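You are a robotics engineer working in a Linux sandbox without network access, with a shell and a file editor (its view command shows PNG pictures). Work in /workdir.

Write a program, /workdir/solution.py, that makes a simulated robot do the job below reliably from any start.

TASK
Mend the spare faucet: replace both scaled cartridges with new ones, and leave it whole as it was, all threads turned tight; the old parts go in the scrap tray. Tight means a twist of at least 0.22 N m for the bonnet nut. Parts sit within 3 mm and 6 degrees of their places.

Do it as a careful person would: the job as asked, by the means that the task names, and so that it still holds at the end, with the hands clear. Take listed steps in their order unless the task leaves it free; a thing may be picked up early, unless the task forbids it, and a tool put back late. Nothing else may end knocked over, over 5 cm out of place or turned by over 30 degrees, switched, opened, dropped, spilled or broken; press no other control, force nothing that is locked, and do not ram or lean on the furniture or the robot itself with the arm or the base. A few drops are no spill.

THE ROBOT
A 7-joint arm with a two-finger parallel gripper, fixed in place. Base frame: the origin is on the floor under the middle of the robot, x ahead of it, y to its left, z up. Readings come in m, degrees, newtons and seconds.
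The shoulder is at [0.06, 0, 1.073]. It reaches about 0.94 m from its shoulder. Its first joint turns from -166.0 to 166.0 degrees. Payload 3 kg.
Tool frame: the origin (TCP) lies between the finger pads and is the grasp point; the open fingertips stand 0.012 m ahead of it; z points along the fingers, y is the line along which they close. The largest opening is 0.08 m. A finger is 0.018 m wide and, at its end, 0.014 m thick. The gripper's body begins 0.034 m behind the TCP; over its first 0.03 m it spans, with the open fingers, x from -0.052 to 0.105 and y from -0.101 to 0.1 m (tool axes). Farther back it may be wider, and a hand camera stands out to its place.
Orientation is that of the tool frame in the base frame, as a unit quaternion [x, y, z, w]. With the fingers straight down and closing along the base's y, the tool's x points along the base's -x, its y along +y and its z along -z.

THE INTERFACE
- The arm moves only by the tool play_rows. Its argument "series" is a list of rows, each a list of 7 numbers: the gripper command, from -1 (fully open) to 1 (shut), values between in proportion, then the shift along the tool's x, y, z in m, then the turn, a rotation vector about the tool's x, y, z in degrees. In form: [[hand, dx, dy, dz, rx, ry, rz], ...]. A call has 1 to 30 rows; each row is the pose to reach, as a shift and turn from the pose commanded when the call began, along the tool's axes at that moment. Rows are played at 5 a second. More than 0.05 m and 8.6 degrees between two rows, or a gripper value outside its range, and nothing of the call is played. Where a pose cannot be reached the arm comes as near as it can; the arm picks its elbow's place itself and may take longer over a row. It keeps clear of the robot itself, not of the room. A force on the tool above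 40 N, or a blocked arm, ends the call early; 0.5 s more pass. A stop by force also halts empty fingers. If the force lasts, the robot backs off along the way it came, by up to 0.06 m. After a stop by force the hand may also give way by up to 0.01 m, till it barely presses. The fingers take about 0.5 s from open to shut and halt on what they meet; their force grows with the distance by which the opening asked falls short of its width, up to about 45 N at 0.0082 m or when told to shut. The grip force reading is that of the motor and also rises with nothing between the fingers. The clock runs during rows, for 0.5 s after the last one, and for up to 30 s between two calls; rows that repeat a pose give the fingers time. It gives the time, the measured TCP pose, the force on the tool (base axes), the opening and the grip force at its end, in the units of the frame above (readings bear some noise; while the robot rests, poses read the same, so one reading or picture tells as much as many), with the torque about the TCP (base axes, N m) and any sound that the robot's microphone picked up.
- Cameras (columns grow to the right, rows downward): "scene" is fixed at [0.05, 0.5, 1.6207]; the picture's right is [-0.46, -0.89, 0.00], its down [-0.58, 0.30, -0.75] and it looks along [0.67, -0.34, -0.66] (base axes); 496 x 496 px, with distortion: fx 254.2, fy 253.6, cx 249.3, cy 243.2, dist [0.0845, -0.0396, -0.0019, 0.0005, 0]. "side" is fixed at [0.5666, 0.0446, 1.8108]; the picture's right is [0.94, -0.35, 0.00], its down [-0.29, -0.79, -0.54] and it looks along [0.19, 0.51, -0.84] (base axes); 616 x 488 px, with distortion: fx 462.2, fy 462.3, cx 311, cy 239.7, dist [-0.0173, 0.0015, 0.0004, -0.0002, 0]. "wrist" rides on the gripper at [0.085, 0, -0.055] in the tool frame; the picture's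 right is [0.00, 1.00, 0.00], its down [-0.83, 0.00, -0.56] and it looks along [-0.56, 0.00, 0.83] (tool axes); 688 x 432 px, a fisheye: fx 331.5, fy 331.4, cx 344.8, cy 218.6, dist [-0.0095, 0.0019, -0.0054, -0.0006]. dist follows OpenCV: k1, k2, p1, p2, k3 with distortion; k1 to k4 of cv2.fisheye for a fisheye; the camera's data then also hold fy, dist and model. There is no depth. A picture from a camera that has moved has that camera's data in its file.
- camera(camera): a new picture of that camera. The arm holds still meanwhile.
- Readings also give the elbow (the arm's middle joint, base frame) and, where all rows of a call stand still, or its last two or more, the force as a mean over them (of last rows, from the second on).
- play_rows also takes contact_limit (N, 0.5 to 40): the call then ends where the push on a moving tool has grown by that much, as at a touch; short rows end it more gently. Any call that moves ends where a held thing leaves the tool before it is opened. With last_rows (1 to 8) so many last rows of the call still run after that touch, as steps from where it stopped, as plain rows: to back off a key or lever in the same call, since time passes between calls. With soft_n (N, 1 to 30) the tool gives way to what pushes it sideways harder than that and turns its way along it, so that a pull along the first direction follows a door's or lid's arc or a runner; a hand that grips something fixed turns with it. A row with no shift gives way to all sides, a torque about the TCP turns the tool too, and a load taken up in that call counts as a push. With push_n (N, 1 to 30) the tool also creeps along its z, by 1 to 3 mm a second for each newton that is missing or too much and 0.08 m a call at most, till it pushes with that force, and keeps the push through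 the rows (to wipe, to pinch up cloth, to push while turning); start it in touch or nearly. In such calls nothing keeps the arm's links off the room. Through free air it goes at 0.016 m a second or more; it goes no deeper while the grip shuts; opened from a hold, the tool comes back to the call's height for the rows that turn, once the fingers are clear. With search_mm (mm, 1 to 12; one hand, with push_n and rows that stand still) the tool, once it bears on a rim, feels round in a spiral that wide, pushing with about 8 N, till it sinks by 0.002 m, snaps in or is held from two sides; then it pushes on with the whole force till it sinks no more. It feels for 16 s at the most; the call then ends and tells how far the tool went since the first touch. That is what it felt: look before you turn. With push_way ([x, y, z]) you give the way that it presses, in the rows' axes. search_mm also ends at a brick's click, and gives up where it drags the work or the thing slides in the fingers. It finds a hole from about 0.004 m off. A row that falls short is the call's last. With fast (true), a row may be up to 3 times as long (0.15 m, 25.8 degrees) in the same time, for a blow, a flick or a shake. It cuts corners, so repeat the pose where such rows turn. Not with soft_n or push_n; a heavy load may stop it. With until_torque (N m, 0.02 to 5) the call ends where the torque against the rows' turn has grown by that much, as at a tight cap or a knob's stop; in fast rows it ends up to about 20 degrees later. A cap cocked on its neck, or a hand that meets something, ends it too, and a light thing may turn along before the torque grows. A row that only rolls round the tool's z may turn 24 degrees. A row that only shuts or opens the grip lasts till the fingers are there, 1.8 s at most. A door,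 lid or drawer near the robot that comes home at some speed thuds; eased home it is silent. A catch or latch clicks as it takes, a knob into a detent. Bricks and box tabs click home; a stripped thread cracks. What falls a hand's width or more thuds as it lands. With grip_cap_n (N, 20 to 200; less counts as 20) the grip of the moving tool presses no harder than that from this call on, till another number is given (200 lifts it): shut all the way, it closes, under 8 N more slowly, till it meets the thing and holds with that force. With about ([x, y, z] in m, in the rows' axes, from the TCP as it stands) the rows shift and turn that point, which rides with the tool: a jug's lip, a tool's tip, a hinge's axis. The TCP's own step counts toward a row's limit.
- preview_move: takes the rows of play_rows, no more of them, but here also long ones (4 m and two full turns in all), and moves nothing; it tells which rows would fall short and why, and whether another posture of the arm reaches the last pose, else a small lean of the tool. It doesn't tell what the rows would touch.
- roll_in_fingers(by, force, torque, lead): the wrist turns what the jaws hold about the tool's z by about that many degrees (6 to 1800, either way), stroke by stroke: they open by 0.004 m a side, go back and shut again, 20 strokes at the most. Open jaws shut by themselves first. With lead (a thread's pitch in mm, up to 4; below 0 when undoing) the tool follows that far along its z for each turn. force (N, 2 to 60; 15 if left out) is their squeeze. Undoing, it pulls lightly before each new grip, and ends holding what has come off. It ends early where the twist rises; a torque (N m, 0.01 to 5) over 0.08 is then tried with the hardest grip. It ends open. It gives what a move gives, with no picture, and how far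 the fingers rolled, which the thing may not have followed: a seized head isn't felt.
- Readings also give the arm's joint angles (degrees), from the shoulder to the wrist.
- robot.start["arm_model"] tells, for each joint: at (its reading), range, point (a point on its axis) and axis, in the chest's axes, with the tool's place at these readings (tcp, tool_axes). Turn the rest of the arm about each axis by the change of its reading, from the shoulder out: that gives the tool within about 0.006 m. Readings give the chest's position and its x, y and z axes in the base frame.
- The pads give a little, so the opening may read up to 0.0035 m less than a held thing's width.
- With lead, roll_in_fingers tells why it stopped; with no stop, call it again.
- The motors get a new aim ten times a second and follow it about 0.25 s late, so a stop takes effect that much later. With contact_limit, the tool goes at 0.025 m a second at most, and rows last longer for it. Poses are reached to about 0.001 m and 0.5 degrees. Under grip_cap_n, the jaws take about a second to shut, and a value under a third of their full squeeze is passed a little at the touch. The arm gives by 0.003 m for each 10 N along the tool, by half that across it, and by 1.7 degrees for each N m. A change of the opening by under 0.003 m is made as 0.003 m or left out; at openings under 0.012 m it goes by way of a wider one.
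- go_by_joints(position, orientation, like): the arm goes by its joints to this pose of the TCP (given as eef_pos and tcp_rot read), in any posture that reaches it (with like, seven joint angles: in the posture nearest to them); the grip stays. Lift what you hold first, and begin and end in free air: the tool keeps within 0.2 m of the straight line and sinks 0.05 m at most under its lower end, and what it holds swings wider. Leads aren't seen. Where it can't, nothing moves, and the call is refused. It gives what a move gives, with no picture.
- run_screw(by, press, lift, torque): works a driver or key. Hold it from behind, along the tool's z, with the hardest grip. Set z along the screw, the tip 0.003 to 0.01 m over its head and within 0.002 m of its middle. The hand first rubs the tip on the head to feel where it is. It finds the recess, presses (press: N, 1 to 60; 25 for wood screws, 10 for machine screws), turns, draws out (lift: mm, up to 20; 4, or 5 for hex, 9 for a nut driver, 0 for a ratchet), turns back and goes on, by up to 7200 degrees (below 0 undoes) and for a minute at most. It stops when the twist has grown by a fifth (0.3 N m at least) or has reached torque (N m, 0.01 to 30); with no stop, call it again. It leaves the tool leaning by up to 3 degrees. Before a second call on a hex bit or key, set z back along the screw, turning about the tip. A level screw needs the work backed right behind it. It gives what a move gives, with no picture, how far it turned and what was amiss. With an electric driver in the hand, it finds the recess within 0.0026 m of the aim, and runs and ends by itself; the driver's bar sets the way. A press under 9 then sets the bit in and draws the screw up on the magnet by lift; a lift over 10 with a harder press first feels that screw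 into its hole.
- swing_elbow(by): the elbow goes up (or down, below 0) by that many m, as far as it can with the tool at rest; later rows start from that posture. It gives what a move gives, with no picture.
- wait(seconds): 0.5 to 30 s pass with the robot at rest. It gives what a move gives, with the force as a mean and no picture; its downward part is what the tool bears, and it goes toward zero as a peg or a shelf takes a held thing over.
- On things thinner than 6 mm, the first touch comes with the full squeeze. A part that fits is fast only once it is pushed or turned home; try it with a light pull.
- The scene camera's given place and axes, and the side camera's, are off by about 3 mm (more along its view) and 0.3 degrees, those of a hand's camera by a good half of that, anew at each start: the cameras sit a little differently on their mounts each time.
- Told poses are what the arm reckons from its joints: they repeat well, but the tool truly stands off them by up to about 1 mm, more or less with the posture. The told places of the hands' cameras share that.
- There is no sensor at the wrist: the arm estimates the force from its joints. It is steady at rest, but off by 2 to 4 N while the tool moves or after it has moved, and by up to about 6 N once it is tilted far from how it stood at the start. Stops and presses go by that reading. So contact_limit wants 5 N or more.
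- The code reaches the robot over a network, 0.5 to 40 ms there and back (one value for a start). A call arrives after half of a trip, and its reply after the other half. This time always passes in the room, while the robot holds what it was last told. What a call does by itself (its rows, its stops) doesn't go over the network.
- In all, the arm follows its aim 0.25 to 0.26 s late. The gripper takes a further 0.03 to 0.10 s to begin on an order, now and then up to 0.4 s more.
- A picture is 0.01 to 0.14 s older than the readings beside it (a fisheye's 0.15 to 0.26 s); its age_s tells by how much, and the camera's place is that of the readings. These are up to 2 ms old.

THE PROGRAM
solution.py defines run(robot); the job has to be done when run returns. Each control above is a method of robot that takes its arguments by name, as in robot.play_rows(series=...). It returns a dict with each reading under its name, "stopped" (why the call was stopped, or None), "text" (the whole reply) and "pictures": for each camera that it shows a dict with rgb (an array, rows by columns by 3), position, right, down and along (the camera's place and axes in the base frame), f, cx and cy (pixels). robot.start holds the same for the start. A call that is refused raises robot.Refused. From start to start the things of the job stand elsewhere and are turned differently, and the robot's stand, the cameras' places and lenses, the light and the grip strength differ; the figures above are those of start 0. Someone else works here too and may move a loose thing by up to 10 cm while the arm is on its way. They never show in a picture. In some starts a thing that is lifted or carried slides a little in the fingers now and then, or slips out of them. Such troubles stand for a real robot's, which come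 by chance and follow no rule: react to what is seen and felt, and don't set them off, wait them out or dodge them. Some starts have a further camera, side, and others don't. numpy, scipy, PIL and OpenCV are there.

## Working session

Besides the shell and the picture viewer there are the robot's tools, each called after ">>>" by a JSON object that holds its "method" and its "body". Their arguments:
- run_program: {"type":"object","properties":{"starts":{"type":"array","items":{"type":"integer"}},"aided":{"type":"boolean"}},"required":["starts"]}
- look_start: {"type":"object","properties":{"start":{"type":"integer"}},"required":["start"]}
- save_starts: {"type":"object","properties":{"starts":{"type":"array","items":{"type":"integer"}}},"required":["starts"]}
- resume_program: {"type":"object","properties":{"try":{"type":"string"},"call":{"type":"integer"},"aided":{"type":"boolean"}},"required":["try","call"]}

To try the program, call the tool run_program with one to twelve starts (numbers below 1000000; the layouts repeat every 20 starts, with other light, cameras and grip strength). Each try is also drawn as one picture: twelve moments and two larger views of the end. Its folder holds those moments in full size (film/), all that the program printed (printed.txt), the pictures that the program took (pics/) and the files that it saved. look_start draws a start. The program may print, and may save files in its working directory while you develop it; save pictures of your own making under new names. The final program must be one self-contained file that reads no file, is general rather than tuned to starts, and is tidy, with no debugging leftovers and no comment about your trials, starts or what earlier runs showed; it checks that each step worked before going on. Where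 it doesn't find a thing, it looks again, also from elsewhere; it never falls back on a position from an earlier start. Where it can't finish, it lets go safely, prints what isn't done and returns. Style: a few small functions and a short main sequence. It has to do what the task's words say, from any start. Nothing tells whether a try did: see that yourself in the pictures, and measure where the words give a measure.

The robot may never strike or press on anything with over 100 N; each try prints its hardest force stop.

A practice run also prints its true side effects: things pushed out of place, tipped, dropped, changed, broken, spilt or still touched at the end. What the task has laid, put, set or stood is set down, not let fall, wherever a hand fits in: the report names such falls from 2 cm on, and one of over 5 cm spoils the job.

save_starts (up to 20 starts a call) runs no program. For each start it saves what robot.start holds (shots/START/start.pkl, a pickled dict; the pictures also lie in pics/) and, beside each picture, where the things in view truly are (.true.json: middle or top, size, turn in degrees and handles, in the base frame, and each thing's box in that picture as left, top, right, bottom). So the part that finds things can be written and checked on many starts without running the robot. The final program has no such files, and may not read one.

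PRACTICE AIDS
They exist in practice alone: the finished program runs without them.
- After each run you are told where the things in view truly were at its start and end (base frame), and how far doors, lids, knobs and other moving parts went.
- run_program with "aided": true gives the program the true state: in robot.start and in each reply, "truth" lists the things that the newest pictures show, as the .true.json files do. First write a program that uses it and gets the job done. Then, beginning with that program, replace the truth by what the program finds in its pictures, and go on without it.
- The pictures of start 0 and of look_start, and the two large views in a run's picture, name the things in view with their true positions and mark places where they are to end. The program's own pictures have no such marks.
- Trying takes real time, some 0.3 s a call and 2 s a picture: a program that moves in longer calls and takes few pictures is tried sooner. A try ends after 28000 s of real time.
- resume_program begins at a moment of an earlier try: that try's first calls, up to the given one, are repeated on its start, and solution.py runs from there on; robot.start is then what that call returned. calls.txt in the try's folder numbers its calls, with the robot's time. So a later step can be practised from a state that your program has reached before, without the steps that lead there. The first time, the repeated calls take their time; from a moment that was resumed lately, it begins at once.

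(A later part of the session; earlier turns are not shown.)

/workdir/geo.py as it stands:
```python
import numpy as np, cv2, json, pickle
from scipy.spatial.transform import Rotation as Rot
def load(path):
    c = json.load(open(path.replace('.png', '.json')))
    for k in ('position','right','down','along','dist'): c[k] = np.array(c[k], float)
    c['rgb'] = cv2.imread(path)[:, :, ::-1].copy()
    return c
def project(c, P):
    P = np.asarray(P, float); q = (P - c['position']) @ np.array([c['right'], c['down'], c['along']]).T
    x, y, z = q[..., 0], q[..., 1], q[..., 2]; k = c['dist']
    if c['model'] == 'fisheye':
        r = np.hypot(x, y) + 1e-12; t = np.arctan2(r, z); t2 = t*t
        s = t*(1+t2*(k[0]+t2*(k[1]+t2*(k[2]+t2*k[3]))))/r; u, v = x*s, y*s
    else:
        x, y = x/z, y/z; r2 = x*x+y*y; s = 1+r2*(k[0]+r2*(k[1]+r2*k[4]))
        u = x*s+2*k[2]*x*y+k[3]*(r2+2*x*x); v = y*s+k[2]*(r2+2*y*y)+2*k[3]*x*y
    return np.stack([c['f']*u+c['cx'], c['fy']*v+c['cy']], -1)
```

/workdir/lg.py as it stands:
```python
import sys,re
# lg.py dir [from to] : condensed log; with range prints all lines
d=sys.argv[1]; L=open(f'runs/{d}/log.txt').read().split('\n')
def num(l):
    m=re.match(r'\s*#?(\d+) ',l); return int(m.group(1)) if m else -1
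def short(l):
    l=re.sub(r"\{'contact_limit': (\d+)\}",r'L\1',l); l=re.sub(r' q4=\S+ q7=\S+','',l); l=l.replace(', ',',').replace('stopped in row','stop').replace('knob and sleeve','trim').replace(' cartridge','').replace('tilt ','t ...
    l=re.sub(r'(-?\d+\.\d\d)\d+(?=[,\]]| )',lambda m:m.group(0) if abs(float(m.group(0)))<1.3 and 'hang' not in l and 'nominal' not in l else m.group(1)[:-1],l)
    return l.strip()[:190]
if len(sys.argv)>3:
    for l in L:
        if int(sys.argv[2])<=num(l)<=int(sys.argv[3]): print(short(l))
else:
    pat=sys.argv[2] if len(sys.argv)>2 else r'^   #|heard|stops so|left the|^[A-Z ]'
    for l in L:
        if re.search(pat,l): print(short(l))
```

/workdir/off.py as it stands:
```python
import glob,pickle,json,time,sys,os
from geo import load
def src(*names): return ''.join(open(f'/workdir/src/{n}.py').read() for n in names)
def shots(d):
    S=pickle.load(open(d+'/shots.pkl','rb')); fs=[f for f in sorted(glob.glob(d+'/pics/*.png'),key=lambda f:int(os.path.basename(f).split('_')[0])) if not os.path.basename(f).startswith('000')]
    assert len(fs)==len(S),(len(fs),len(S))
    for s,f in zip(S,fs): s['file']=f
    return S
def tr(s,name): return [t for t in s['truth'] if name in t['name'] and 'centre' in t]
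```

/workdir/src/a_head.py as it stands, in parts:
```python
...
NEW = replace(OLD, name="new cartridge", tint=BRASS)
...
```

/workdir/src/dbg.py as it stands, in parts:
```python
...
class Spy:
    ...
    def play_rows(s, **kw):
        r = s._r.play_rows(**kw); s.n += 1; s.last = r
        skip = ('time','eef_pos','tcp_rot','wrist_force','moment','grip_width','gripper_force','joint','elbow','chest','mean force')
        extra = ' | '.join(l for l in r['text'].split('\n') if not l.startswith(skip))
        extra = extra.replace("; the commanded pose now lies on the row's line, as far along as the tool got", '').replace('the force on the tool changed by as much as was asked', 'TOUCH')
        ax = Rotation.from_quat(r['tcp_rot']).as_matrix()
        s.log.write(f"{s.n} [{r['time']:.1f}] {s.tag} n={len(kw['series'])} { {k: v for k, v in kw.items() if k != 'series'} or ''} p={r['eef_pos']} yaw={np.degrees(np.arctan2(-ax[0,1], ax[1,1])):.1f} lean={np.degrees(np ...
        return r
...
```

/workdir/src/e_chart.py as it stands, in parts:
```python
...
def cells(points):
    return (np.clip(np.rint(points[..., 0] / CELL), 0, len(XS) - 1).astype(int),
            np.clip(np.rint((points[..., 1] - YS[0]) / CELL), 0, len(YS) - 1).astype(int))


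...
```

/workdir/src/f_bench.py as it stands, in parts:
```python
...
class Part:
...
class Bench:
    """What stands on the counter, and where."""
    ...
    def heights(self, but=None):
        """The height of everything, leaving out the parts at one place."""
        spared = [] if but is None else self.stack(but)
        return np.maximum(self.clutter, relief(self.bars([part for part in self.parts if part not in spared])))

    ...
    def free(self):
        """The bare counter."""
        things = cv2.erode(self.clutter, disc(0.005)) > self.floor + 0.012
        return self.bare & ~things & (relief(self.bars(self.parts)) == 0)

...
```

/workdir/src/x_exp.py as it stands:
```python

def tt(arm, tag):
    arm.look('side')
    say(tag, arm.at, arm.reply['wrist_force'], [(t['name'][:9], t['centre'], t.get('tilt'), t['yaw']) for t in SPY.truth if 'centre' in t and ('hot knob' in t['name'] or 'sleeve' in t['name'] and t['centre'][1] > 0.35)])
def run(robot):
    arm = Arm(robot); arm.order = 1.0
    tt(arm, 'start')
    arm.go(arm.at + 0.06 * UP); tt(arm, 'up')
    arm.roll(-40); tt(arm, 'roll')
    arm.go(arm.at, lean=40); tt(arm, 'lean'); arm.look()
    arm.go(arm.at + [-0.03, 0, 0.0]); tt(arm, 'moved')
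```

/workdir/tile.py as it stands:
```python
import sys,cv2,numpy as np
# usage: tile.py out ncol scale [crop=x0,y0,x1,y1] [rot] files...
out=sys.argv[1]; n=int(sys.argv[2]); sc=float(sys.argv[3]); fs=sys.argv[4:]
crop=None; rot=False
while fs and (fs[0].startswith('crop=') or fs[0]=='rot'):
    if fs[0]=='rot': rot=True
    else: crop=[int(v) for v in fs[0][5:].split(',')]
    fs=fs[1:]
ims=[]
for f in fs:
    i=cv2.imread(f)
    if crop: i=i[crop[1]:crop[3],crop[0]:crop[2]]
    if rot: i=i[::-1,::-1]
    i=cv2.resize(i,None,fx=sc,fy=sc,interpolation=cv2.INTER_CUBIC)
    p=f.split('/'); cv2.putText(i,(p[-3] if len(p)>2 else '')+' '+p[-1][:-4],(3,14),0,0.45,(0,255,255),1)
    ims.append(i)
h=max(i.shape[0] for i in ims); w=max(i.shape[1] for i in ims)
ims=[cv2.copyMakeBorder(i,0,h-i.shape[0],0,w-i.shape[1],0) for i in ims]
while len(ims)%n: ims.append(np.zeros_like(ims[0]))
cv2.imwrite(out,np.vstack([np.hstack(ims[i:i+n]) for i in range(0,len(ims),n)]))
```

```bash
cd /workdir && sed -i "s/pat=sys.argv\[2\] if len(sys.argv)>2 else .*/pat=sys.argv[2] if len(sys.argv)>2 else r'TROUBLE|SLID|left the|Error'/; s/    l=re.sub(r\"\\\\{'contact/    l=re.sub(r'stops so far[^|]*','',l); l=re.sub(r\"\\\\{'contact/" lg.py && sed -i "s/skip = ('time',/skip = ('stops so far','time',/" src/dbg.py && python3 lg.py 026_start18 'heard|gap|valve body|top |spot' | tail -24 | cut -c1-140; cat > kb.py <<'E'
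from off import *
exec(src('a_head','b_vision','c_arm','d_stereo','e_chart','f_bench'))
np.set_printoptions(suppress=True,linewidth=200,precision=4)
say=print
def bench(d):
    K=pickle.load(open(f'runs/{d}/keep.pkl','rb')); b=Bench(K['feet']); b.clutter=K['clutter'].astype(np.float32); b.bare=K['bare']; b.tray=K['tray']; b.parts+=[Part(NEW,f) for f in K['new']]; return b
def draw(b,sc=2.4):
    H=b.heights()-b.floor; mid=(b.valves[0].foot+b.valves[1].foot)/2
    c=cv2.applyColorMap(np.clip(H/0.2*255,0,255).astype(np.uint8),cv2.COLORMAP_TURBO); c[H<2e-3]=0; c[b.free()&(H<2e-3)]=70
    i,j=cells(mid); sl=np.s_[max(0,i-70):i+100,j-130:j+150]
    return cv2.resize(c[sl][::-1,::-1],None,fx=sc,fy=sc,interpolation=cv2.INTER_NEAREST)
if __name__=='__main__':
    cv2.imwrite('v/a.png',np.hstack([draw(bench(d),2) for d in sys.argv[1:]]))
E
python3 kb.py 026_start1 026_start11 026_start18; grep "^\[" runs/012_start18/printed.txt | cut -c1-130 | tail -8
```

```text
#215 [292] gap [0.4973,0.8479,14.3]
#226 [311] stem top 0.0004
#248 [338] gap [-0.0278,-0.1241,5.8]
#302 [405] gap [-0.0501,-0.0245,1.5]
#308 [414] knob top 0.001
319 [427.8] lift cold trim n=2  p=[0.503,0.2673,0.9589] yaw=45.8 lean=0.2 F=[1.0,-0.4,-1.1] Mz=0.09 w=0.0459 gf=38.5 heard: pop |
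#323 [431] spot cold trim [0.6225,0.3025,0.9073,45.7,0.2112] room 3 spare 0.021
#328 [440] gap [0.6422,0.4462,0.1]
#406 [545] spot bonnet nut [0.405,0.22,0.8858,156.9,-0.0957] room 2 spare 0.0147
#413 [556] gap [0.3722,-0.0582,-0.1998]
#434 [579] spot scaled [0.435,0.1075,0.9198,30.9,-0.0482] room 4 spare 0.016
#441 [587] gap [0.4849,0.0709,-0.0985]
#460 [607] spot new [0.615,0.2275,0.9158,43.1,8.7] room 4 spare 0.021
#469 [621] gap [0.0653,-0.0296,4.0]
#489 [640] see valve body [0.5046,0.2685,0.9058] moved [1.4,1.3,0.0] match 0.4698
#494 [647] gap [-0.2892,-0.3644,16.5]
#497 [649] see valve body [0.505,0.2681,0.9058] moved [0.375,-0.375,0.0] match 0.5442
#501 [654] gap [-0.2642,0.0106,14.4]
#510 [671] stem top 0.0005
#535 [702] gap [0.6524,0.13,9.5]
#541 [711] gap [-0.5351,-0.42,5.0]
#630 [834] gap [-0.2445,-0.084,0.4016]
635 [842.4] offer cold trim n=22 L24 p=[0.506,0.2686,0.997] yaw=46.1 lean=-0.1 F=[-0.5,-3.5,4.6] Mz=0.07 w=0.0 gf=30.2 heard: snap | | stop 
#636 [843] knob top 0.0002
[241.4] in: p=[0.5031, 0.2664, 0.9807] e=[0.3, -0.2, 3.6] [-0.0, 0.2, -0.0] yaw=90.2 F=[-0.8, -2.3, 10.3] M=[0.07, 0.28, 0.08] w=0
[242.2] in: p=[0.5033, 0.2666, 0.9792] e=[0.5, 0.0, 5.1] [0.2, 0.0, 0.0] yaw=90.2 F=[0.2, -2.4, 12.0] M=[0.04, 0.12, -0.04] w=0.00
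[242.9] in: p=[0.5031, 0.2666, 0.9763] e=[0.3, 0.0, 5.2] [0.2, 0.0, 0.0] yaw=90.2 F=[0.1, -2.4, 12.7] M=[0.05, 0.06, 0.13] w=0.007
[243.6] in: p=[0.5031, 0.2667, 0.9758] e=[0.3, 0.1, 7.7] [0.3, 0.0, 0.1] yaw=90.1 F=[-1.3, -3.3, 16.9] M=[0.07, 0.09, 0.08] w=0.00
[244.4] in: p=[0.5037, 0.2668, 0.9742] e=[0.9, 0.2, 9.1] [0.3, 0.2, 0.1] yaw=90.1 F=[-2.4, -3.9, 20.6] M=[-0.08, 0.15, 0.05] w=0.0
[245.1] in: p=[0.5037, 0.267, 0.9712] e=[0.9, 0.4, 9.1] [0.3, 0.2, 0.1] yaw=90.1 F=[-3.2, -4.4, 20.6] M=[0.04, 0.09, 0.11] w=0.007
[245.8] in: p=[0.5035, 0.2669, 0.9686] e=[0.7, 0.3, 9.5] [0.2, 0.2, 0.1] yaw=90.1 F=[-2.9, -3.9, 19.7] M=[0.05, 0.12, 0.13] w=0.00
[246.6] in: p=[0.5037, 0.2671, 0.9657] e=[0.9, 0.5, 9.6] [0.2, 0.2, 0.1] yaw=90.1 F=[-3.1, -4.1, 20.1] M=[0.07, 0.17, 0.14] w=0.00
```

View /workdir/v/a.png

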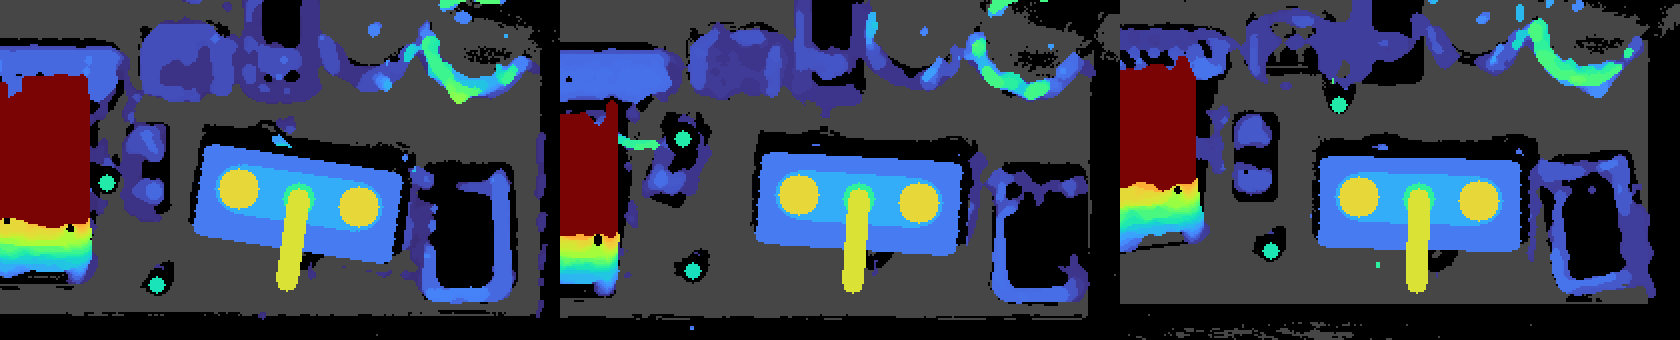

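```bash
cd /workdir && python3 - <<'E'
from off import *
a=shots('runs/026_start1'); b=shots('runs/026_start11')
os.system(f"python3 tile.py v/a.png 3 1.3 crop=280,0,688,340 {a[7]['file']} {a[6]['file']} {b[7]['file']}")
E
python3 tile.py v/b.png 2 1.2 runs/026_start1/pics/000_scene.png $(ls runs/026_start1/pics/000_side.png 2>/dev/null); python3 -c "
import cv2,numpy as np
a=cv2.imread('v/a.png');b=cv2.imread('v/b.png');b=cv2.copyMakeBorder(b,0,0,0,max(0,a.shape[1]-b.shape[1]),0)[:,:a.shape[1]];cv2.imwrite('v/a.png',np.vstack([a,b]))"
```

```text
(no output)
```

View /workdir/v/a.png

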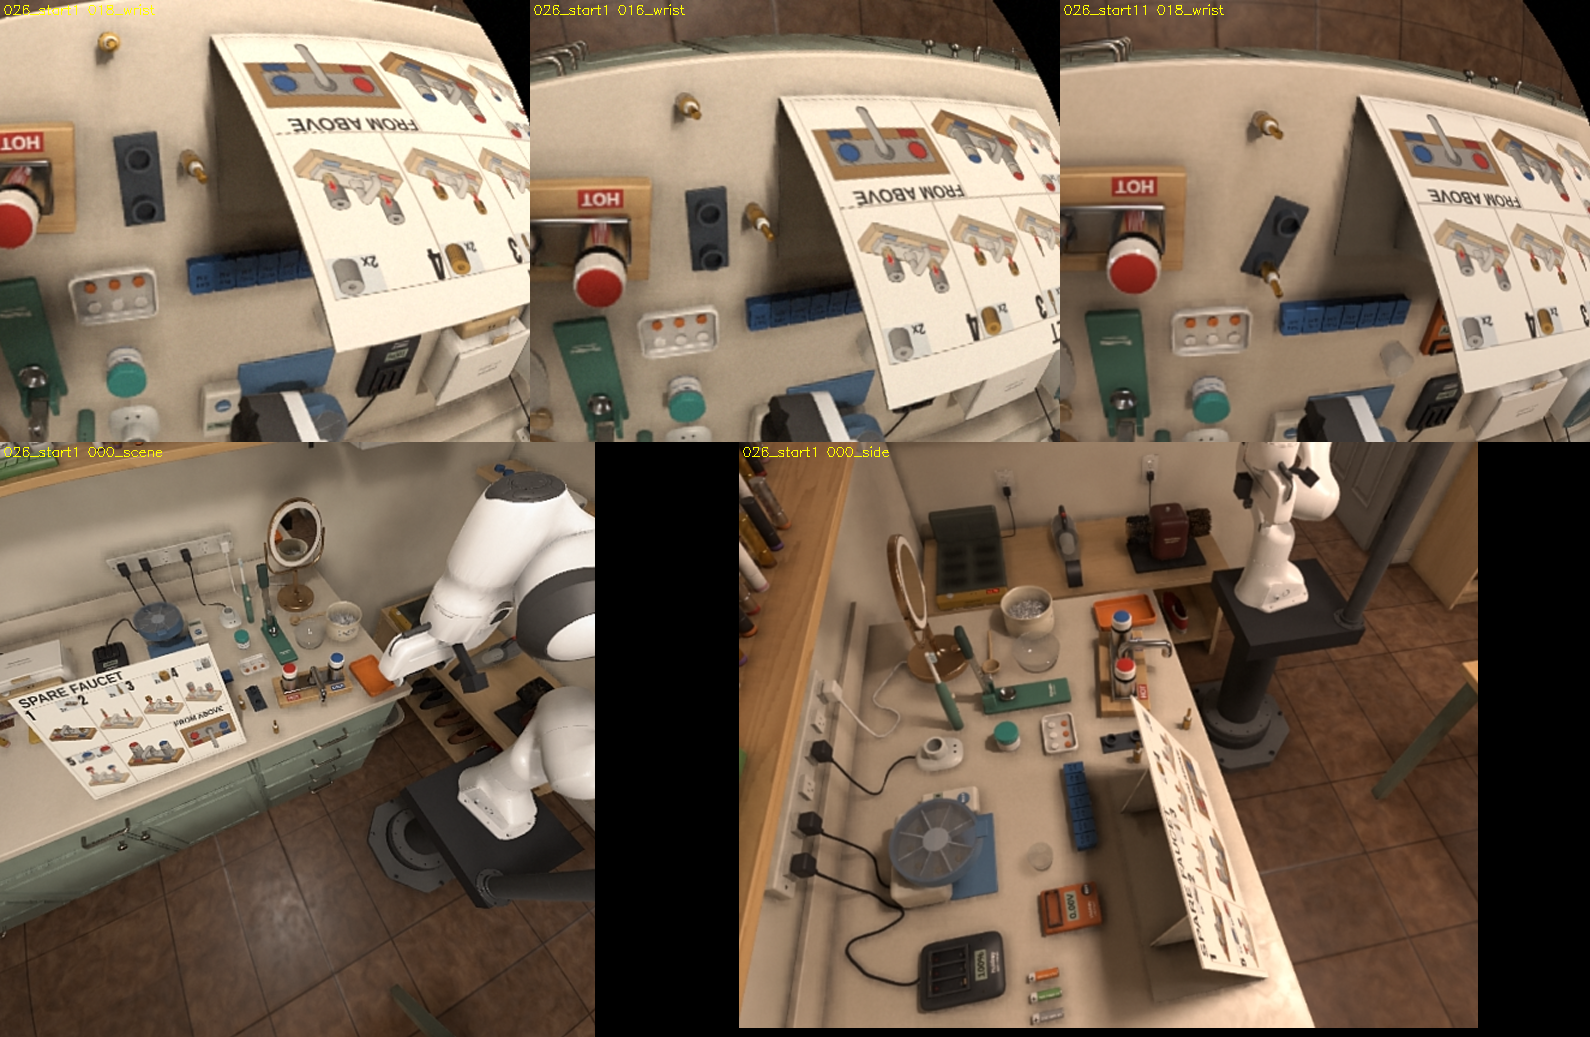

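```bash
cd /workdir && ls && wc -l src/*.py && cat mk.sh mx.sh && cat src/a_head.py
```

```text
__pycache__
col.py
e1.py
e10.py
e11.py
e12.py
e13.py
e14.py
e15.py
e2.py
e3.py
e4.py
e5.py
e6.py
e7.py
e8.py
e9.py
geo.py
kb.py
lg.py
lib0.py
mk.sh
mx.sh
off.py
pics
prof.py
prof2.py
runs
shots
solution.py
src
start0
t1.py
t2.py
t3.py
t4.py
t5.py
t6.py
tile.py
truth.py
v
zoom.py
   87 src/a_head.py
  194 src/b_vision.py
  105 src/c_arm.py
   40 src/d_stereo.py
   42 src/dbg.py
   88 src/e_chart.py
  150 src/f_bench.py
   63 src/g_survey.py
  210 src/h_fitter.py
   44 src/i_main.py
   11 src/x_exp.py
   14 src/x_survey.py
 1048 total
#!/bin/bash
cd /workdir; cat src/[a-i]_*.py src/dbg.py > solution.py; python3 -m py_compile solution.py && wc -l solution.py
#!/bin/bash
cd /workdir; cat src/[a-h]_*.py src/x_exp.py src/dbg.py > solution.py; python3 -m py_compile solution.py
"""Replace both cartridges of the spare faucet, one side after the other."""
from dataclasses import dataclass, replace
from functools import cached_property

import cv2
import numpy as np
from scipy.optimize import least_squares
from scipy.spatial import cKDTree
from scipy.spatial.transform import Rotation

UP = np.array([0.0, 0.0, 1.0])
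MM = 0.001

# Colours as (log red/green, log blue/green) with the spread allowed on each.
RED, BLUE = (1.25, -0.28, 0.55, 0.3), (-0.45, 0.42, 0.35, 0.28)
BRASS, GREEN = (0.36, -1.0, 0.2, 0.5), (-0.1, -0.28, 0.14, 0.2)
ORANGE = (0.68, -0.95, 0.25, 0.5)


class Trouble(Exception):
    """A step did not work out."""


def unit(v):
    return v / (np.linalg.norm(v, axis=-1, keepdims=True) + 1e-12)


def grid(*axes):
    return np.stack(np.meshgrid(*axes, indexing="ij"), -1).reshape(-1, len(axes))


def span(half, step):
    n = int(np.ceil(half / step - 1e-6))
    return np.arange(-n, n + 1) * step


# ---------------------------------------------------------------- the parts

@dataclass(frozen=True)
class Shape:
    """A turned part. Lengths are in mm, heights from its foot."""
    name: str
    drums: tuple        # (radius, low, high) of each cylinder
    holes: tuple        # (radius, height, facing up or down)
    tint: tuple
    tinted: tuple       # (radius, height) of rings that lie in the tinted stuff
    grip: float         # where the fingers take it
    width: float        # how wide it is there
    seat: float         # its foot above the counter when it is fitted

    @property
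    def length(self):
        return max(high for _, _, high in self.drums) * MM

    @property
    def radius(self):
        return max(r for r, _, _ in self.drums) * MM

    @property
    def opening(self):
        return (self.width + 13) * MM

    @cached_property
    def edges(self):
        """Radius, height, angle, facing and kind (0 rim, 1 hole, 2 flank) of edge points."""
        def ring(r, z, face, kind):
            return [(r * MM, z * MM, a, face, kind) for a in np.linspace(-np.pi, np.pi, int(8 + 1.3 * r), False)]
        points = [p for r, z, face in self.holes for p in ring(r, z, face, 1)]
        for r, low, high in self.drums:
            points += ring(r, low, -1, 0) + ring(r, high, 1, 0)
            points += [(r * MM, z * MM, side, 0, 2) for z in np.arange(low + 2, high, 4.0) for side in (-1, 1)]
        return np.array(points, np.float32).T


CARTRIDGE = ((9, 0, 33.5), (5.8, 33.5, 43), (4, 43, 68))
KNOB = Shape("knob", ((21.9, 10, 28), (19.3, 30.5, 31.8)), (), None, ((11, 32),), 19, 44, 91)
SLEEVE = Shape("sleeve", ((24, 0, 44),), ((6.6, 44, 1), (21, 0, -1)), None, (), 36, 48, 46)
NUT = Shape("bonnet nut", ((17.8, 0, 27),), ((6.6, 27, 1), (14, 0, -1)), BRASS, ((13, 26), (13, 12)), 26, 35, 58)
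OLD = Shape("scaled cartridge", CARTRIDGE, (), GREEN, ((4, 10), (4, 24), (1, 56)), 56, 8, 46)
NEW = replace(OLD, name="new cartridge", tint=BRASS)
BOSS = Shape("valve body", ((13.7, 8, 21.5),), ((11.2, 21.5, 1),), BRASS, ((12.4, 21),), 0, 0, 46)
KNOBS = replace(KNOB, name="cold knob", tint=BLUE), replace(KNOB, name="hot knob", tint=RED)
TRIM = Shape("trim", ((24, 0, 44), (21.9, 55, 73), (19.3, 75.5, 76.8)), ((21, 0, -1),), None, ((11, 77),), 47.5, 48, 46)
TRIMS = replace(TRIM, name="cold knob and sleeve", tint=BLUE), replace(TRIM, name="hot knob and sleeve", tint=RED)
KNOB_SPACING = 0.150
KNOB_HEIGHT = 0.034
PITCH = 0.002 / 360     # of the nut's thread, for each degree
```

```bash
cd /workdir && cat src/b_vision.py
```

```text
# ------------------------------------------------------------------- seeing

class View:
    """A picture with its lens, corrected by the camera's mounting error."""

    def __init__(self, picture, mount=np.zeros(6)):
        self.picture = picture
        self.rgb = np.asarray(picture["rgb"], np.float32)
        self.fisheye = picture.get("model") == "fisheye"
        self.dist = np.array(picture.get("dist", np.zeros(5)), float)
        self.focal = np.array([picture["f"], picture.get("fy", picture["f"])])
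        self.centre = np.array([picture["cx"], picture["cy"]])
        self.remount(mount)

    def remount(self, mount):
        axes = np.array([self.picture[k] for k in ("right", "down", "along")], float)
        self.eye = self.picture["position"] + mount[:3] @ axes
        self.axes = Rotation.from_rotvec(mount[3:]).as_matrix() @ axes

    def project(self, points):
        q = (points - self.eye.astype(points.dtype)) @ self.axes.T.astype(points.dtype)
        x, y, z, k = q[..., 0], q[..., 1], q[..., 2], self.dist.tolist()
        r = np.hypot(x, y) + 1e-9
        t = np.minimum(np.arctan2(r, z), 1.5 if self.fisheye else 1.0)
        t = t if self.fisheye else np.tan(t)
        t2 = t * t
        bend = k[0] + t2 * (k[1] + t2 * (k[2] + t2 * k[3] if self.fisheye else k[4]))
        s = t * (1 + t2 * bend) / r
        return np.stack([x * s, y * s], -1) * self.focal.astype(s.dtype) + self.centre.astype(s.dtype)

    def rays(self, pixels):
        lens = np.array([[self.focal[0], 0, self.centre[0]], [0, self.focal[1], self.centre[1]], [0, 0, 1]])
        undo = cv2.fisheye.undistortPoints if self.fisheye else cv2.undistortPoints
        flat = undo(np.array(pixels, float).reshape(-1, 1, 2), lens, self.dist)[:, 0]
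        return np.c_[flat, np.ones(len(flat))] @ self.axes

    def read(self, image, pixels):
        return cv2.remap(image, pixels.astype(np.float32), None, cv2.INTER_LINEAR)

    @cached_property
    def chroma(self):
        logs = np.log(cv2.GaussianBlur(self.rgb, (0, 0), 0.8) + 2)
        return np.dstack([logs[..., 0] - logs[..., 1], logs[..., 2] - logs[..., 1]])

    @cached_property
    def sharp(self):
        """Edges as doubled directions, about 1 long on any clear edge."""
        image = cv2.GaussianBlur(np.sqrt(self.rgb / 255 + 0.02), (0, 0), 0.9)
        gx, gy = cv2.Sobel(image, -1, 1, 0) / 8, cv2.Sobel(image, -1, 0, 1) / 8
        xx, yy, xy = (gx * gx).sum(2), (gy * gy).sum(2), (gx * gy).sum(2)
        scale = 2 * cv2.GaussianBlur(xx + yy, (0, 0), 3) + 0.012 ** 2
        return np.dstack([xx - yy, 2 * xy]) / scale[..., None]

    @cached_property
    def soft(self):
        return 2 * cv2.GaussianBlur(self.sharp, (0, 0), 2.0)


def has_tint(chroma, tint):
    return np.hypot(*np.moveaxis((chroma - tint[:2]) / tint[2:], -1, 0)) < 1


def facing(view, feet, axes):
    """For each pose: two cross axes, the first toward the camera, and the camera's place in them."""
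    to_eye = view.eye.astype(feet.dtype) - feet
    above = (to_eye * axes).sum(-1, keepdims=True)
    out = to_eye - above * axes
    return unit(out), np.cross(axes, unit(out)), np.linalg.norm(out, axis=-1, keepdims=True), above


def outline(shape, view, feet, axes):
    """Pixels, directions and visibility of a shape's edge points at many poses."""
    r, z, angle, face, kind = shape.edges
    near, side, away, above = facing(view, feet, axes)
    angle = np.where(kind == 2, angle * np.arccos(np.minimum(r / away, 1)), angle)
    cos, sin = np.cos(angle)[..., None], np.sin(angle)[..., None]
    near, side, axes = near[:, None], side[:, None], axes[:, None]
    points = feet[:, None] + z[:, None] * axes + r[:, None] * (cos * near + sin * side)
    along = np.where((kind == 2)[:, None], axes, cos * side - sin * near)
    pixels = view.project(points)
    seen = (face * (above - z) > 0) | ((kind != 1) & (away * cos[..., 0] > 0.99 * r))
    return pixels, unit(view.project(points + 0.0005 * along) - pixels), seen


def edge_match(shape, view, feet, axes, soft=False):
    """How well the picture's edges follow the shape at each pose: about 0 for none, 1 for all."""
    pixels, way, seen = outline(shape, view, feet, axes)
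    edge = view.read(view.soft if soft else view.sharp, pixels)
    agree = edge[..., 0] * (way[..., 1] ** 2 - way[..., 0] ** 2) - 2 * edge[..., 1] * way[..., 0] * way[..., 1]
    return (agree * seen).sum(1) / seen.sum(1)


def tint_match(shape, view, feet, axes):
    """The share of the shape that shows its colour, at each pose."""
    near, side, _, _ = facing(view, feet, axes)
    points = [feet + MM * (z * axes + r * (np.cos(a) * near + np.sin(a) * side))
              for r, z in shape.tinted for a in np.arange(8) * np.pi / 4]
    return has_tint(view.read(view.chroma, view.project(np.stack(points, 1))), shape.tint).mean(1)


def blobs(view, tint):
    """Rays through the patches of one colour."""
    mask = has_tint(view.chroma, tint) & (view.rgb.max(2) > 35)
    _, _, stats, middles = cv2.connectedComponentsWithStats(mask.astype(np.uint8))
    middles = middles[1:][stats[1:, cv2.CC_STAT_AREA] > 12]
    return view.rays(middles) if len(middles) else []


def find_knobs(views):
    """The feet of the cold and the hot knob: a blue and a red cap, level and rightly spaced."""
    pairs = []
    for view in views:
        for blue in blobs(view, BLUE):
            for red in blobs(view, RED):
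                rays = np.array([blue / -blue[2], red / -red[2]])
                feet = view.eye + rays * KNOB_SPACING / np.linalg.norm(rays[0] - rays[1]) - KNOB.length * UP
                if max(blue[2], red[2]) < 0 and all(slack(foot, 0) > -0.1 and foot[2] > 0.7 for foot in feet):
                    pairs.append(feet)
    if not pairs:
        return None, 0
    shifts = grid(span(0.009, 0.003), span(0.009, 0.003), [0.0])
    scores = np.zeros((len(views), 2, len(pairs)))
    for v, view in enumerate(views):
        for k, knob in enumerate(KNOBS):
            feet = (np.array(pairs)[:, k, None] + shifts).reshape(-1, 3)
            axes = np.tile(UP, (len(feet), 1))
            match = tint_match(knob, view, feet, axes) * edge_match(knob, view, feet, axes, soft=True)
            scores[v, k] = match.reshape(len(pairs), -1).max(1)
    total = scores.sum(0).min(0)
    return pairs[total.argmax()], total.max()


def climb(score, start, steps, rounds=40):
    """The nearby maximum of a score that takes many points at once."""
    moves = grid(*[[0, -1, 1]] * len(steps)) * steps
    best = np.array(start, float)
    for scale in (1, 0.5, 0.25, 0.125):
        for _ in range(rounds):
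            scores = score(best + moves * scale)
            best = best + moves[scores.argmax()] * scale
            if scores.argmax() == 0:
                break
    return best, scores.max()


def standing(shape, view, foot, reach):
    """The foot of a shape that stands upright near a place, and how well it matches."""
    def score(feet, soft=False):
        feet = np.c_[feet, np.full(len(feet), foot[2])]
        return edge_match(shape, view, feet, np.tile(UP, (len(feet), 1)), soft)
    places = foot[:2] + grid(span(reach, 0.001), span(reach, 0.001))
    place, match = climb(score, places[score(places).argmax()], [0.0005, 0.0005])
    return np.r_[place, foot[2]], match


def calibrate(views, feet, rise=None):
    """The wrist camera's mounting error and both knobs' feet, from how the knobs look in many views."""
    sights = []
    for view in views:
        for k, foot in enumerate(feet):
            seen, match = standing(KNOBS[k], view, foot, 0.012)
            if match > 0.3 and tint_match(KNOBS[k], view, seen[None], UP[None])[0] > 0.6:
                sights.append((view, k, view.project(seen + 0.031 * UP)))
    if len(sights) < 8:
        raise Trouble("the knobs do not show in enough pictures")

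    def errors(x):
        for view in views:
            view.remount(x[:6])
        caps = np.c_[x[6:10].reshape(2, 2), [x[10] + 0.031] * 2]
        known = 0 if rise is None else (x[10] - rise) / 0.0001
        return np.r_[np.concatenate([view.project(caps[k]) - pixel for view, k, pixel in sights]) / 0.5,
                     x[:3] / 0.003, x[3:6] / 0.003, known]
    x = least_squares(errors, np.r_[np.zeros(6), feet[:, :2].ravel(), feet[0, 2]], loss="soft_l1", x_scale=0.001).x
    errors(x)
    return x[:6], np.c_[x[6:10].reshape(2, 2), [x[10]] * 2]


def hanging(shape, view, at, axes, lean):
    """Where a part hangs in the hand: its foot in the tool's axes, the lean that sets it upright, the match."""
    def poses(guesses):
        tilt = np.radians(lean + guesses[:, 3])
        ways = np.c_[np.sin(tilt), 0 * tilt, -np.cos(tilt)]
        return guesses[:, :3] * [1, 1, 0] - ways * (shape.grip * MM + guesses[:, 2:3]), ways

    def score(guesses):
        feet, ways = poses(guesses)
        return edge_match(shape, view, at + feet @ axes.T, ways @ axes.T) - 0.004 * np.abs(guesses[:, 3])
    guesses = grid(span(0.003, 0.001), [0.0], np.arange(-0.008, 0.026, 0.001), span(24, 3))
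    best, match = climb(score, guesses[score(guesses).argmax()], [0.0005, 0.0005, 0.0005, 1])
    say('hang', shape.name, best * [1000, 1000, 1000, 1], match, terr(shape, at + axes @ poses(best[None])[0][0]))
    return poses(best[None])[0][0], lean + best[3], match
```

```bash
cd /workdir && cat src/c_arm.py src/d_stereo.py src/e_chart.py
```

```text
# ------------------------------------------------------------------ the arm

SHOULDER = np.array([0.06, 0.0, 1.073])
STRETCH = 0.7194        # from the shoulder to the wrist with the arm straight
FINGERTIP = 0.012


def hand_axes(yaw, lean=0.0):
    """The tool's axes as columns. A positive lean raises the camera's side."""
    yaw, lean = np.broadcast_arrays(np.radians(yaw), np.radians(lean))
    ahead = np.stack([np.cos(yaw), np.sin(yaw), 0 * yaw], -1)
    cos, sin = np.cos(lean)[..., None], np.sin(lean)[..., None]
    return np.stack([sin * UP - cos * ahead, np.cross(UP, ahead), -cos * UP - sin * ahead], -1)


def bearing(at):
    return np.degrees(np.arctan2(at[..., 1], at[..., 0] - SHOULDER[0]))


def wrist(at, axes):
    fingers = axes[..., 2]
    flange = at - 0.207 * fingers
    back = SHOULDER - flange
    return flange + 0.088 * unit(back - (back * fingers).sum(-1, keepdims=True) * fingers)


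def slack(at, yaw, lean=0.0):
    """How much farther the arm could stretch at this pose."""
    return STRETCH - np.linalg.norm(wrist(at, hand_axes(yaw, lean)) - SHOULDER, axis=-1)


def within_reach(at, yaw, lean=0.0):
    while slack(at, yaw, lean) < 0.004:
        at = at + 0.002 * unit((SHOULDER - at) * [1, 1, 0])
    return at


class Arm:
    """Moves of the hand, given as a place, a yaw and a lean, from its measured pose."""

    def __init__(self, robot):
        self.robot = robot
        self.order = -1.0
        self.mount = np.zeros(6)
        self.note(robot.start)

    def note(self, reply):
        self.reply = reply
        self.at = np.array(reply["eef_pos"], float)
        self.axes = Rotation.from_quat(reply["tcp_rot"]).as_matrix()
        self.width = reply["grip_width"]
        self.lean = np.degrees(np.arctan2(self.axes[2, 0], -self.axes[2, 2]))
        lowest = bearing(self.at) - 135
        self.yaw = lowest + (np.degrees(np.arctan2(-self.axes[0, 1], self.axes[1, 1])) - lowest) % 360

    def play(self, rows, **options):
        """Play shifts and turns with the grip as it is; tells whether the call was stopped."""
        self.note(self.robot.play_rows(series=[[self.order, *map(float, row)] for row in rows], **options))
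        if "left the tool" in self.reply["text"]:
            raise Trouble("the part slipped out of the fingers")
        return bool(self.reply["stopped"])

    @property
    def pose(self):
        return np.r_[self.at, self.yaw, self.lean]

    def row(self, pose):
        turn = Rotation.from_matrix(self.axes.T @ hand_axes(*pose[3:]))
        return np.r_[(pose[:3] - self.at) @ self.axes, turn.as_rotvec(degrees=True)]

    def go(self, at, yaw=None, lean=None, step=0.03, turn=7.5, **options):
        """A straight move; tells whether it ended early at a touch."""
        start = self.pose
        end = np.r_[at, self.yaw if yaw is None else yaw, self.lean if lean is None else lean]
        count = np.ceil(max(np.linalg.norm((end - start)[:3]) / step, np.linalg.norm((end - start)[3:]) / turn, 1))
        poses = [*np.linspace(start, end, int(count) + 1)[1:], end]
        return any(self.play(map(self.row, poses[i:i + 22]), **options) for i in range(0, len(poses), 22))

    def move(self, at, yaw=None, lean=None, **options):
        """A move through free air, which has to arrive."""
        if self.go(at, yaw, lean, **options) or np.linalg.norm(self.at - at) > 0.006:
            raise Trouble("the hand was held up on its way")

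    def is_at(self, at, yaw, lean, tolerance):
        return np.linalg.norm(self.at - at) < tolerance > MM * max(abs(self.yaw - yaw), abs(self.lean - lean))

    def settle(self, at, yaw, lean):
        for _ in range(3):
            if not self.is_at(at, yaw, lean, 0.0005):
                self.move(at, yaw, lean, contact_limit=12)

    def grip(self, width):
        self.order = float(np.clip(1 - width / 0.04, -1, 1))
        self.play([np.zeros(6)])

    def roll(self, angle, sink=0.0, step=22, **options):
        """Turn about the fingers' axis, clockwise from above, going down meanwhile."""
        shares = [*np.linspace(0, 1, int(np.ceil(abs(angle) / step)) + 1)[1:], 1]
        return self.play([[0, 0, share * sink, 0, 0, share * angle] for share in shares], **options)

    def look(self, camera="wrist"):
        picture = self.robot.camera(camera=camera)["pictures"][camera]
        return View(picture, self.mount) if camera == "wrist" else View(picture)


def past_the_hand(view, points):
    """Whether the wrist camera sees these points, clear of the open fingers and the picture's border."""
    x, y, z = np.moveaxis((points - view.eye) @ view.axes.T, -1, 0)
    between = (np.abs(x) < 0.2 * z) & (y < 0.5 * z) | (np.abs(x) > 1.1 * z) & (y < 0.45 * z)
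    return ((y < 0.25 * z) | between) & (y > -0.72 * z) & (np.hypot(x, y) < 1.55 * z)


def texture_from_above(view, slopes):
    """The picture's fine texture as a camera looking straight down would see it, and where it is valid."""
    points = view.eye + np.dstack([slopes, -np.ones(slopes.shape[:2])])
    grey = np.log(view.read(view.rgb.mean(2), view.project(points)) + 8)
    fine = cv2.GaussianBlur(grey, (0, 0), 0.8) - cv2.GaussianBlur(grey, (0, 0), 2.5)
    valid = cv2.erode(past_the_hand(view, points).astype(np.float32), np.ones((7, 7)))
    return np.dstack([valid * fine / np.sqrt(cv2.GaussianBlur(fine ** 2, (0, 0), 2.5) + 0.008 ** 2), valid])


def surface_points(views, focal=160):
    """Points on the things in view, by stereo between pictures taken side by side at one height."""
    us, vs = np.arange(-0.4, 1.8, 1 / focal), span(1.6, 1 / focal)
    slopes = grid(us, vs).reshape(len(us), len(vs), 2)
    textures = [texture_from_above(view, slopes) for view in views]
    clouds = []
    for view, texture in zip(views, textures):
        others = np.argsort([np.linalg.norm(other.eye - view.eye) for other in views])[1:5]
        best, depth = np.zeros((2, len(us), len(vs)), np.float32)
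        for nearness in np.arange(0.7, 9, 0.05):
            total = 0
            for k in others:
                shift = (views[k].eye - view.eye) * nearness * focal
                total = total + cv2.warpAffine(textures[k], np.array([[1, 0, shift[1]], [0, 1, shift[0]]]), best.shape[::-1])
            alike = cv2.GaussianBlur(texture[..., 0] * total[..., 0] / np.maximum(total[..., 1], 1.9), (0, 0), 2.5)
            depth[alike > best] = 1 / nearness
            best = np.maximum(best, alike)
        sure = (best > 0.4) & (np.abs(texture[..., 0]) > 0.4)
        clouds.append(view.eye + np.c_[slopes[sure], -np.ones(sure.sum())] * depth[sure][:, None])
    points = np.vstack(clouds)
    votes = sum(cKDTree(cloud).query(points, distance_upper_bound=0.004)[0] < 1 for cloud in clouds)
    return points[votes >= 3]


# ------------------------------------------------- the counter, seen from above

CELL = 0.0025
XS, YS = np.arange(0, 1.15, CELL), np.arange(-1.1, 1.1, CELL)
PLACES = grid(XS, YS).reshape(len(XS), len(YS), 2).astype(np.float32)


def cells(points):
    return (np.clip(np.rint(points[..., 0] / CELL), 0, len(XS) - 1).astype(int),
            np.clip(np.rint((points[..., 1] - YS[0]) / CELL), 0, len(YS) - 1).astype(int))


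def disc(radius):
    steps = span(radius, CELL)
    return (np.hypot(steps, steps[:, None]) <= radius + CELL / 2).astype(np.uint8)


def depth_inside(mask):
    return cv2.distanceTransform(mask.astype(np.uint8), cv2.DIST_L2, 5) * CELL


def relief(bars):
    """A height chart of bars with round ends, each given as its two ends, its radius and its top."""
    chart = np.zeros(PLACES.shape[:2], np.float32)
    for start, end, radius, top in sorted(bars, key=lambda bar: bar[3]):
        start, end = [tuple(map(int, cells(p)[::-1])) for p in (start, end)]
        cv2.line(chart, start, end, float(top), int(round(2 * radius / CELL)))
    return chart


def level_view(view, height):
    """The picture laid on the chart at one height, as grey and chroma; nan where it shows nothing."""
    points = np.dstack([PLACES, np.full(PLACES.shape[:2], height, np.float32)])
    layers = view.read(np.dstack([np.log(view.rgb.mean(2) + 2), view.chroma]), view.project(points))
    return np.where(past_the_hand(view, points)[..., None], layers, np.nan)


def clutter_chart(views, floor):
    """The heights of what stands on the counter. Tall things are taken to go on up and back."""
    points = surface_points(views)
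    chart = np.zeros(PLACES.shape[:2], np.float32)
    np.maximum.at(chart, cells(points), points[:, 2] - floor)
    chart = cv2.medianBlur(chart, 5)
    _, labels, stats, _ = cv2.connectedComponentsWithStats((chart > 0.14).astype(np.uint8))
    large = (stats[:, cv2.CC_STAT_AREA] > 100)[labels]
    tall = cv2.dilate(((chart > 0.14) & large).astype(np.uint8), np.ones((48, 1)), anchor=(0, 47))
    return np.maximum(chart * (large & (chart > 0.006)), 0.3 * tall).astype(np.float32)


def bare_chart(views, floor, sample):
    """Where several pictures show the same plain surface as most of the sample cells."""
    votes = 0
    for view in views:
        layers = level_view(view, floor)
        known = sample & np.isfinite(layers[..., 0])
        if known.sum() > 500:
            grey, red, blue = np.moveaxis(layers - np.median(layers[known], 0), -1, 0)
            slope = np.hypot(*np.gradient(cv2.GaussianBlur(grey, (3, 3), 0)))
            votes = votes + ((np.hypot(red, blue) < 0.11) & (np.abs(grey + 0.1) < 0.5) & (slope < 0.035))
    return votes >= 3


def standing_in_all(shape, views, places, height):
    """The best matches of an upright shape among many places, as (score, foot), by all the views."""
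    def score(feet, soft=False):
        axes = np.tile(UP, (len(feet), 1))
        return np.sort([edge_match(shape, view, feet, axes, soft) for view in views], 0)[len(views) // 2:].mean(0)
    feet = np.c_[places, np.full(len(places), height)]
    tint = np.mean([tint_match(shape, view, feet, np.tile(UP, (len(feet), 1))) for view in views], 0)
    feet, found = feet[tint > 0.3], []
    scores = score(feet, soft=True) * tint[tint > 0.3] if len(feet) else []
    while len(feet) and len(found) < 5:
        foot, match = climb(score, feet[scores.argmax()], [0.002, 0.002, 0.003])
        found.append((match, foot))
        apart = np.linalg.norm((feet - feet[scores.argmax()])[:, :2], axis=1) > 0.025
        feet, scores = feet[apart], scores[apart]
    return sorted(found, key=lambda item: -item[0])


def tray_chart(views, floor):
    """The cells of the largest orange patch."""
    seen = sum(has_tint(level_view(view, floor + 0.012)[..., 1:], ORANGE).astype(int) for view in views)
    mask = cv2.morphologyEx((seen >= len(views) / 2).astype(np.uint8), cv2.MORPH_OPEN, disc(0.008))
    _, labels, stats, _ = cv2.connectedComponentsWithStats(mask)
    areas = stats[1:, cv2.CC_STAT_AREA] * CELL ** 2
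    return labels == 1 + areas.argmax() if len(areas) and areas.max() > 0.004 else None
```

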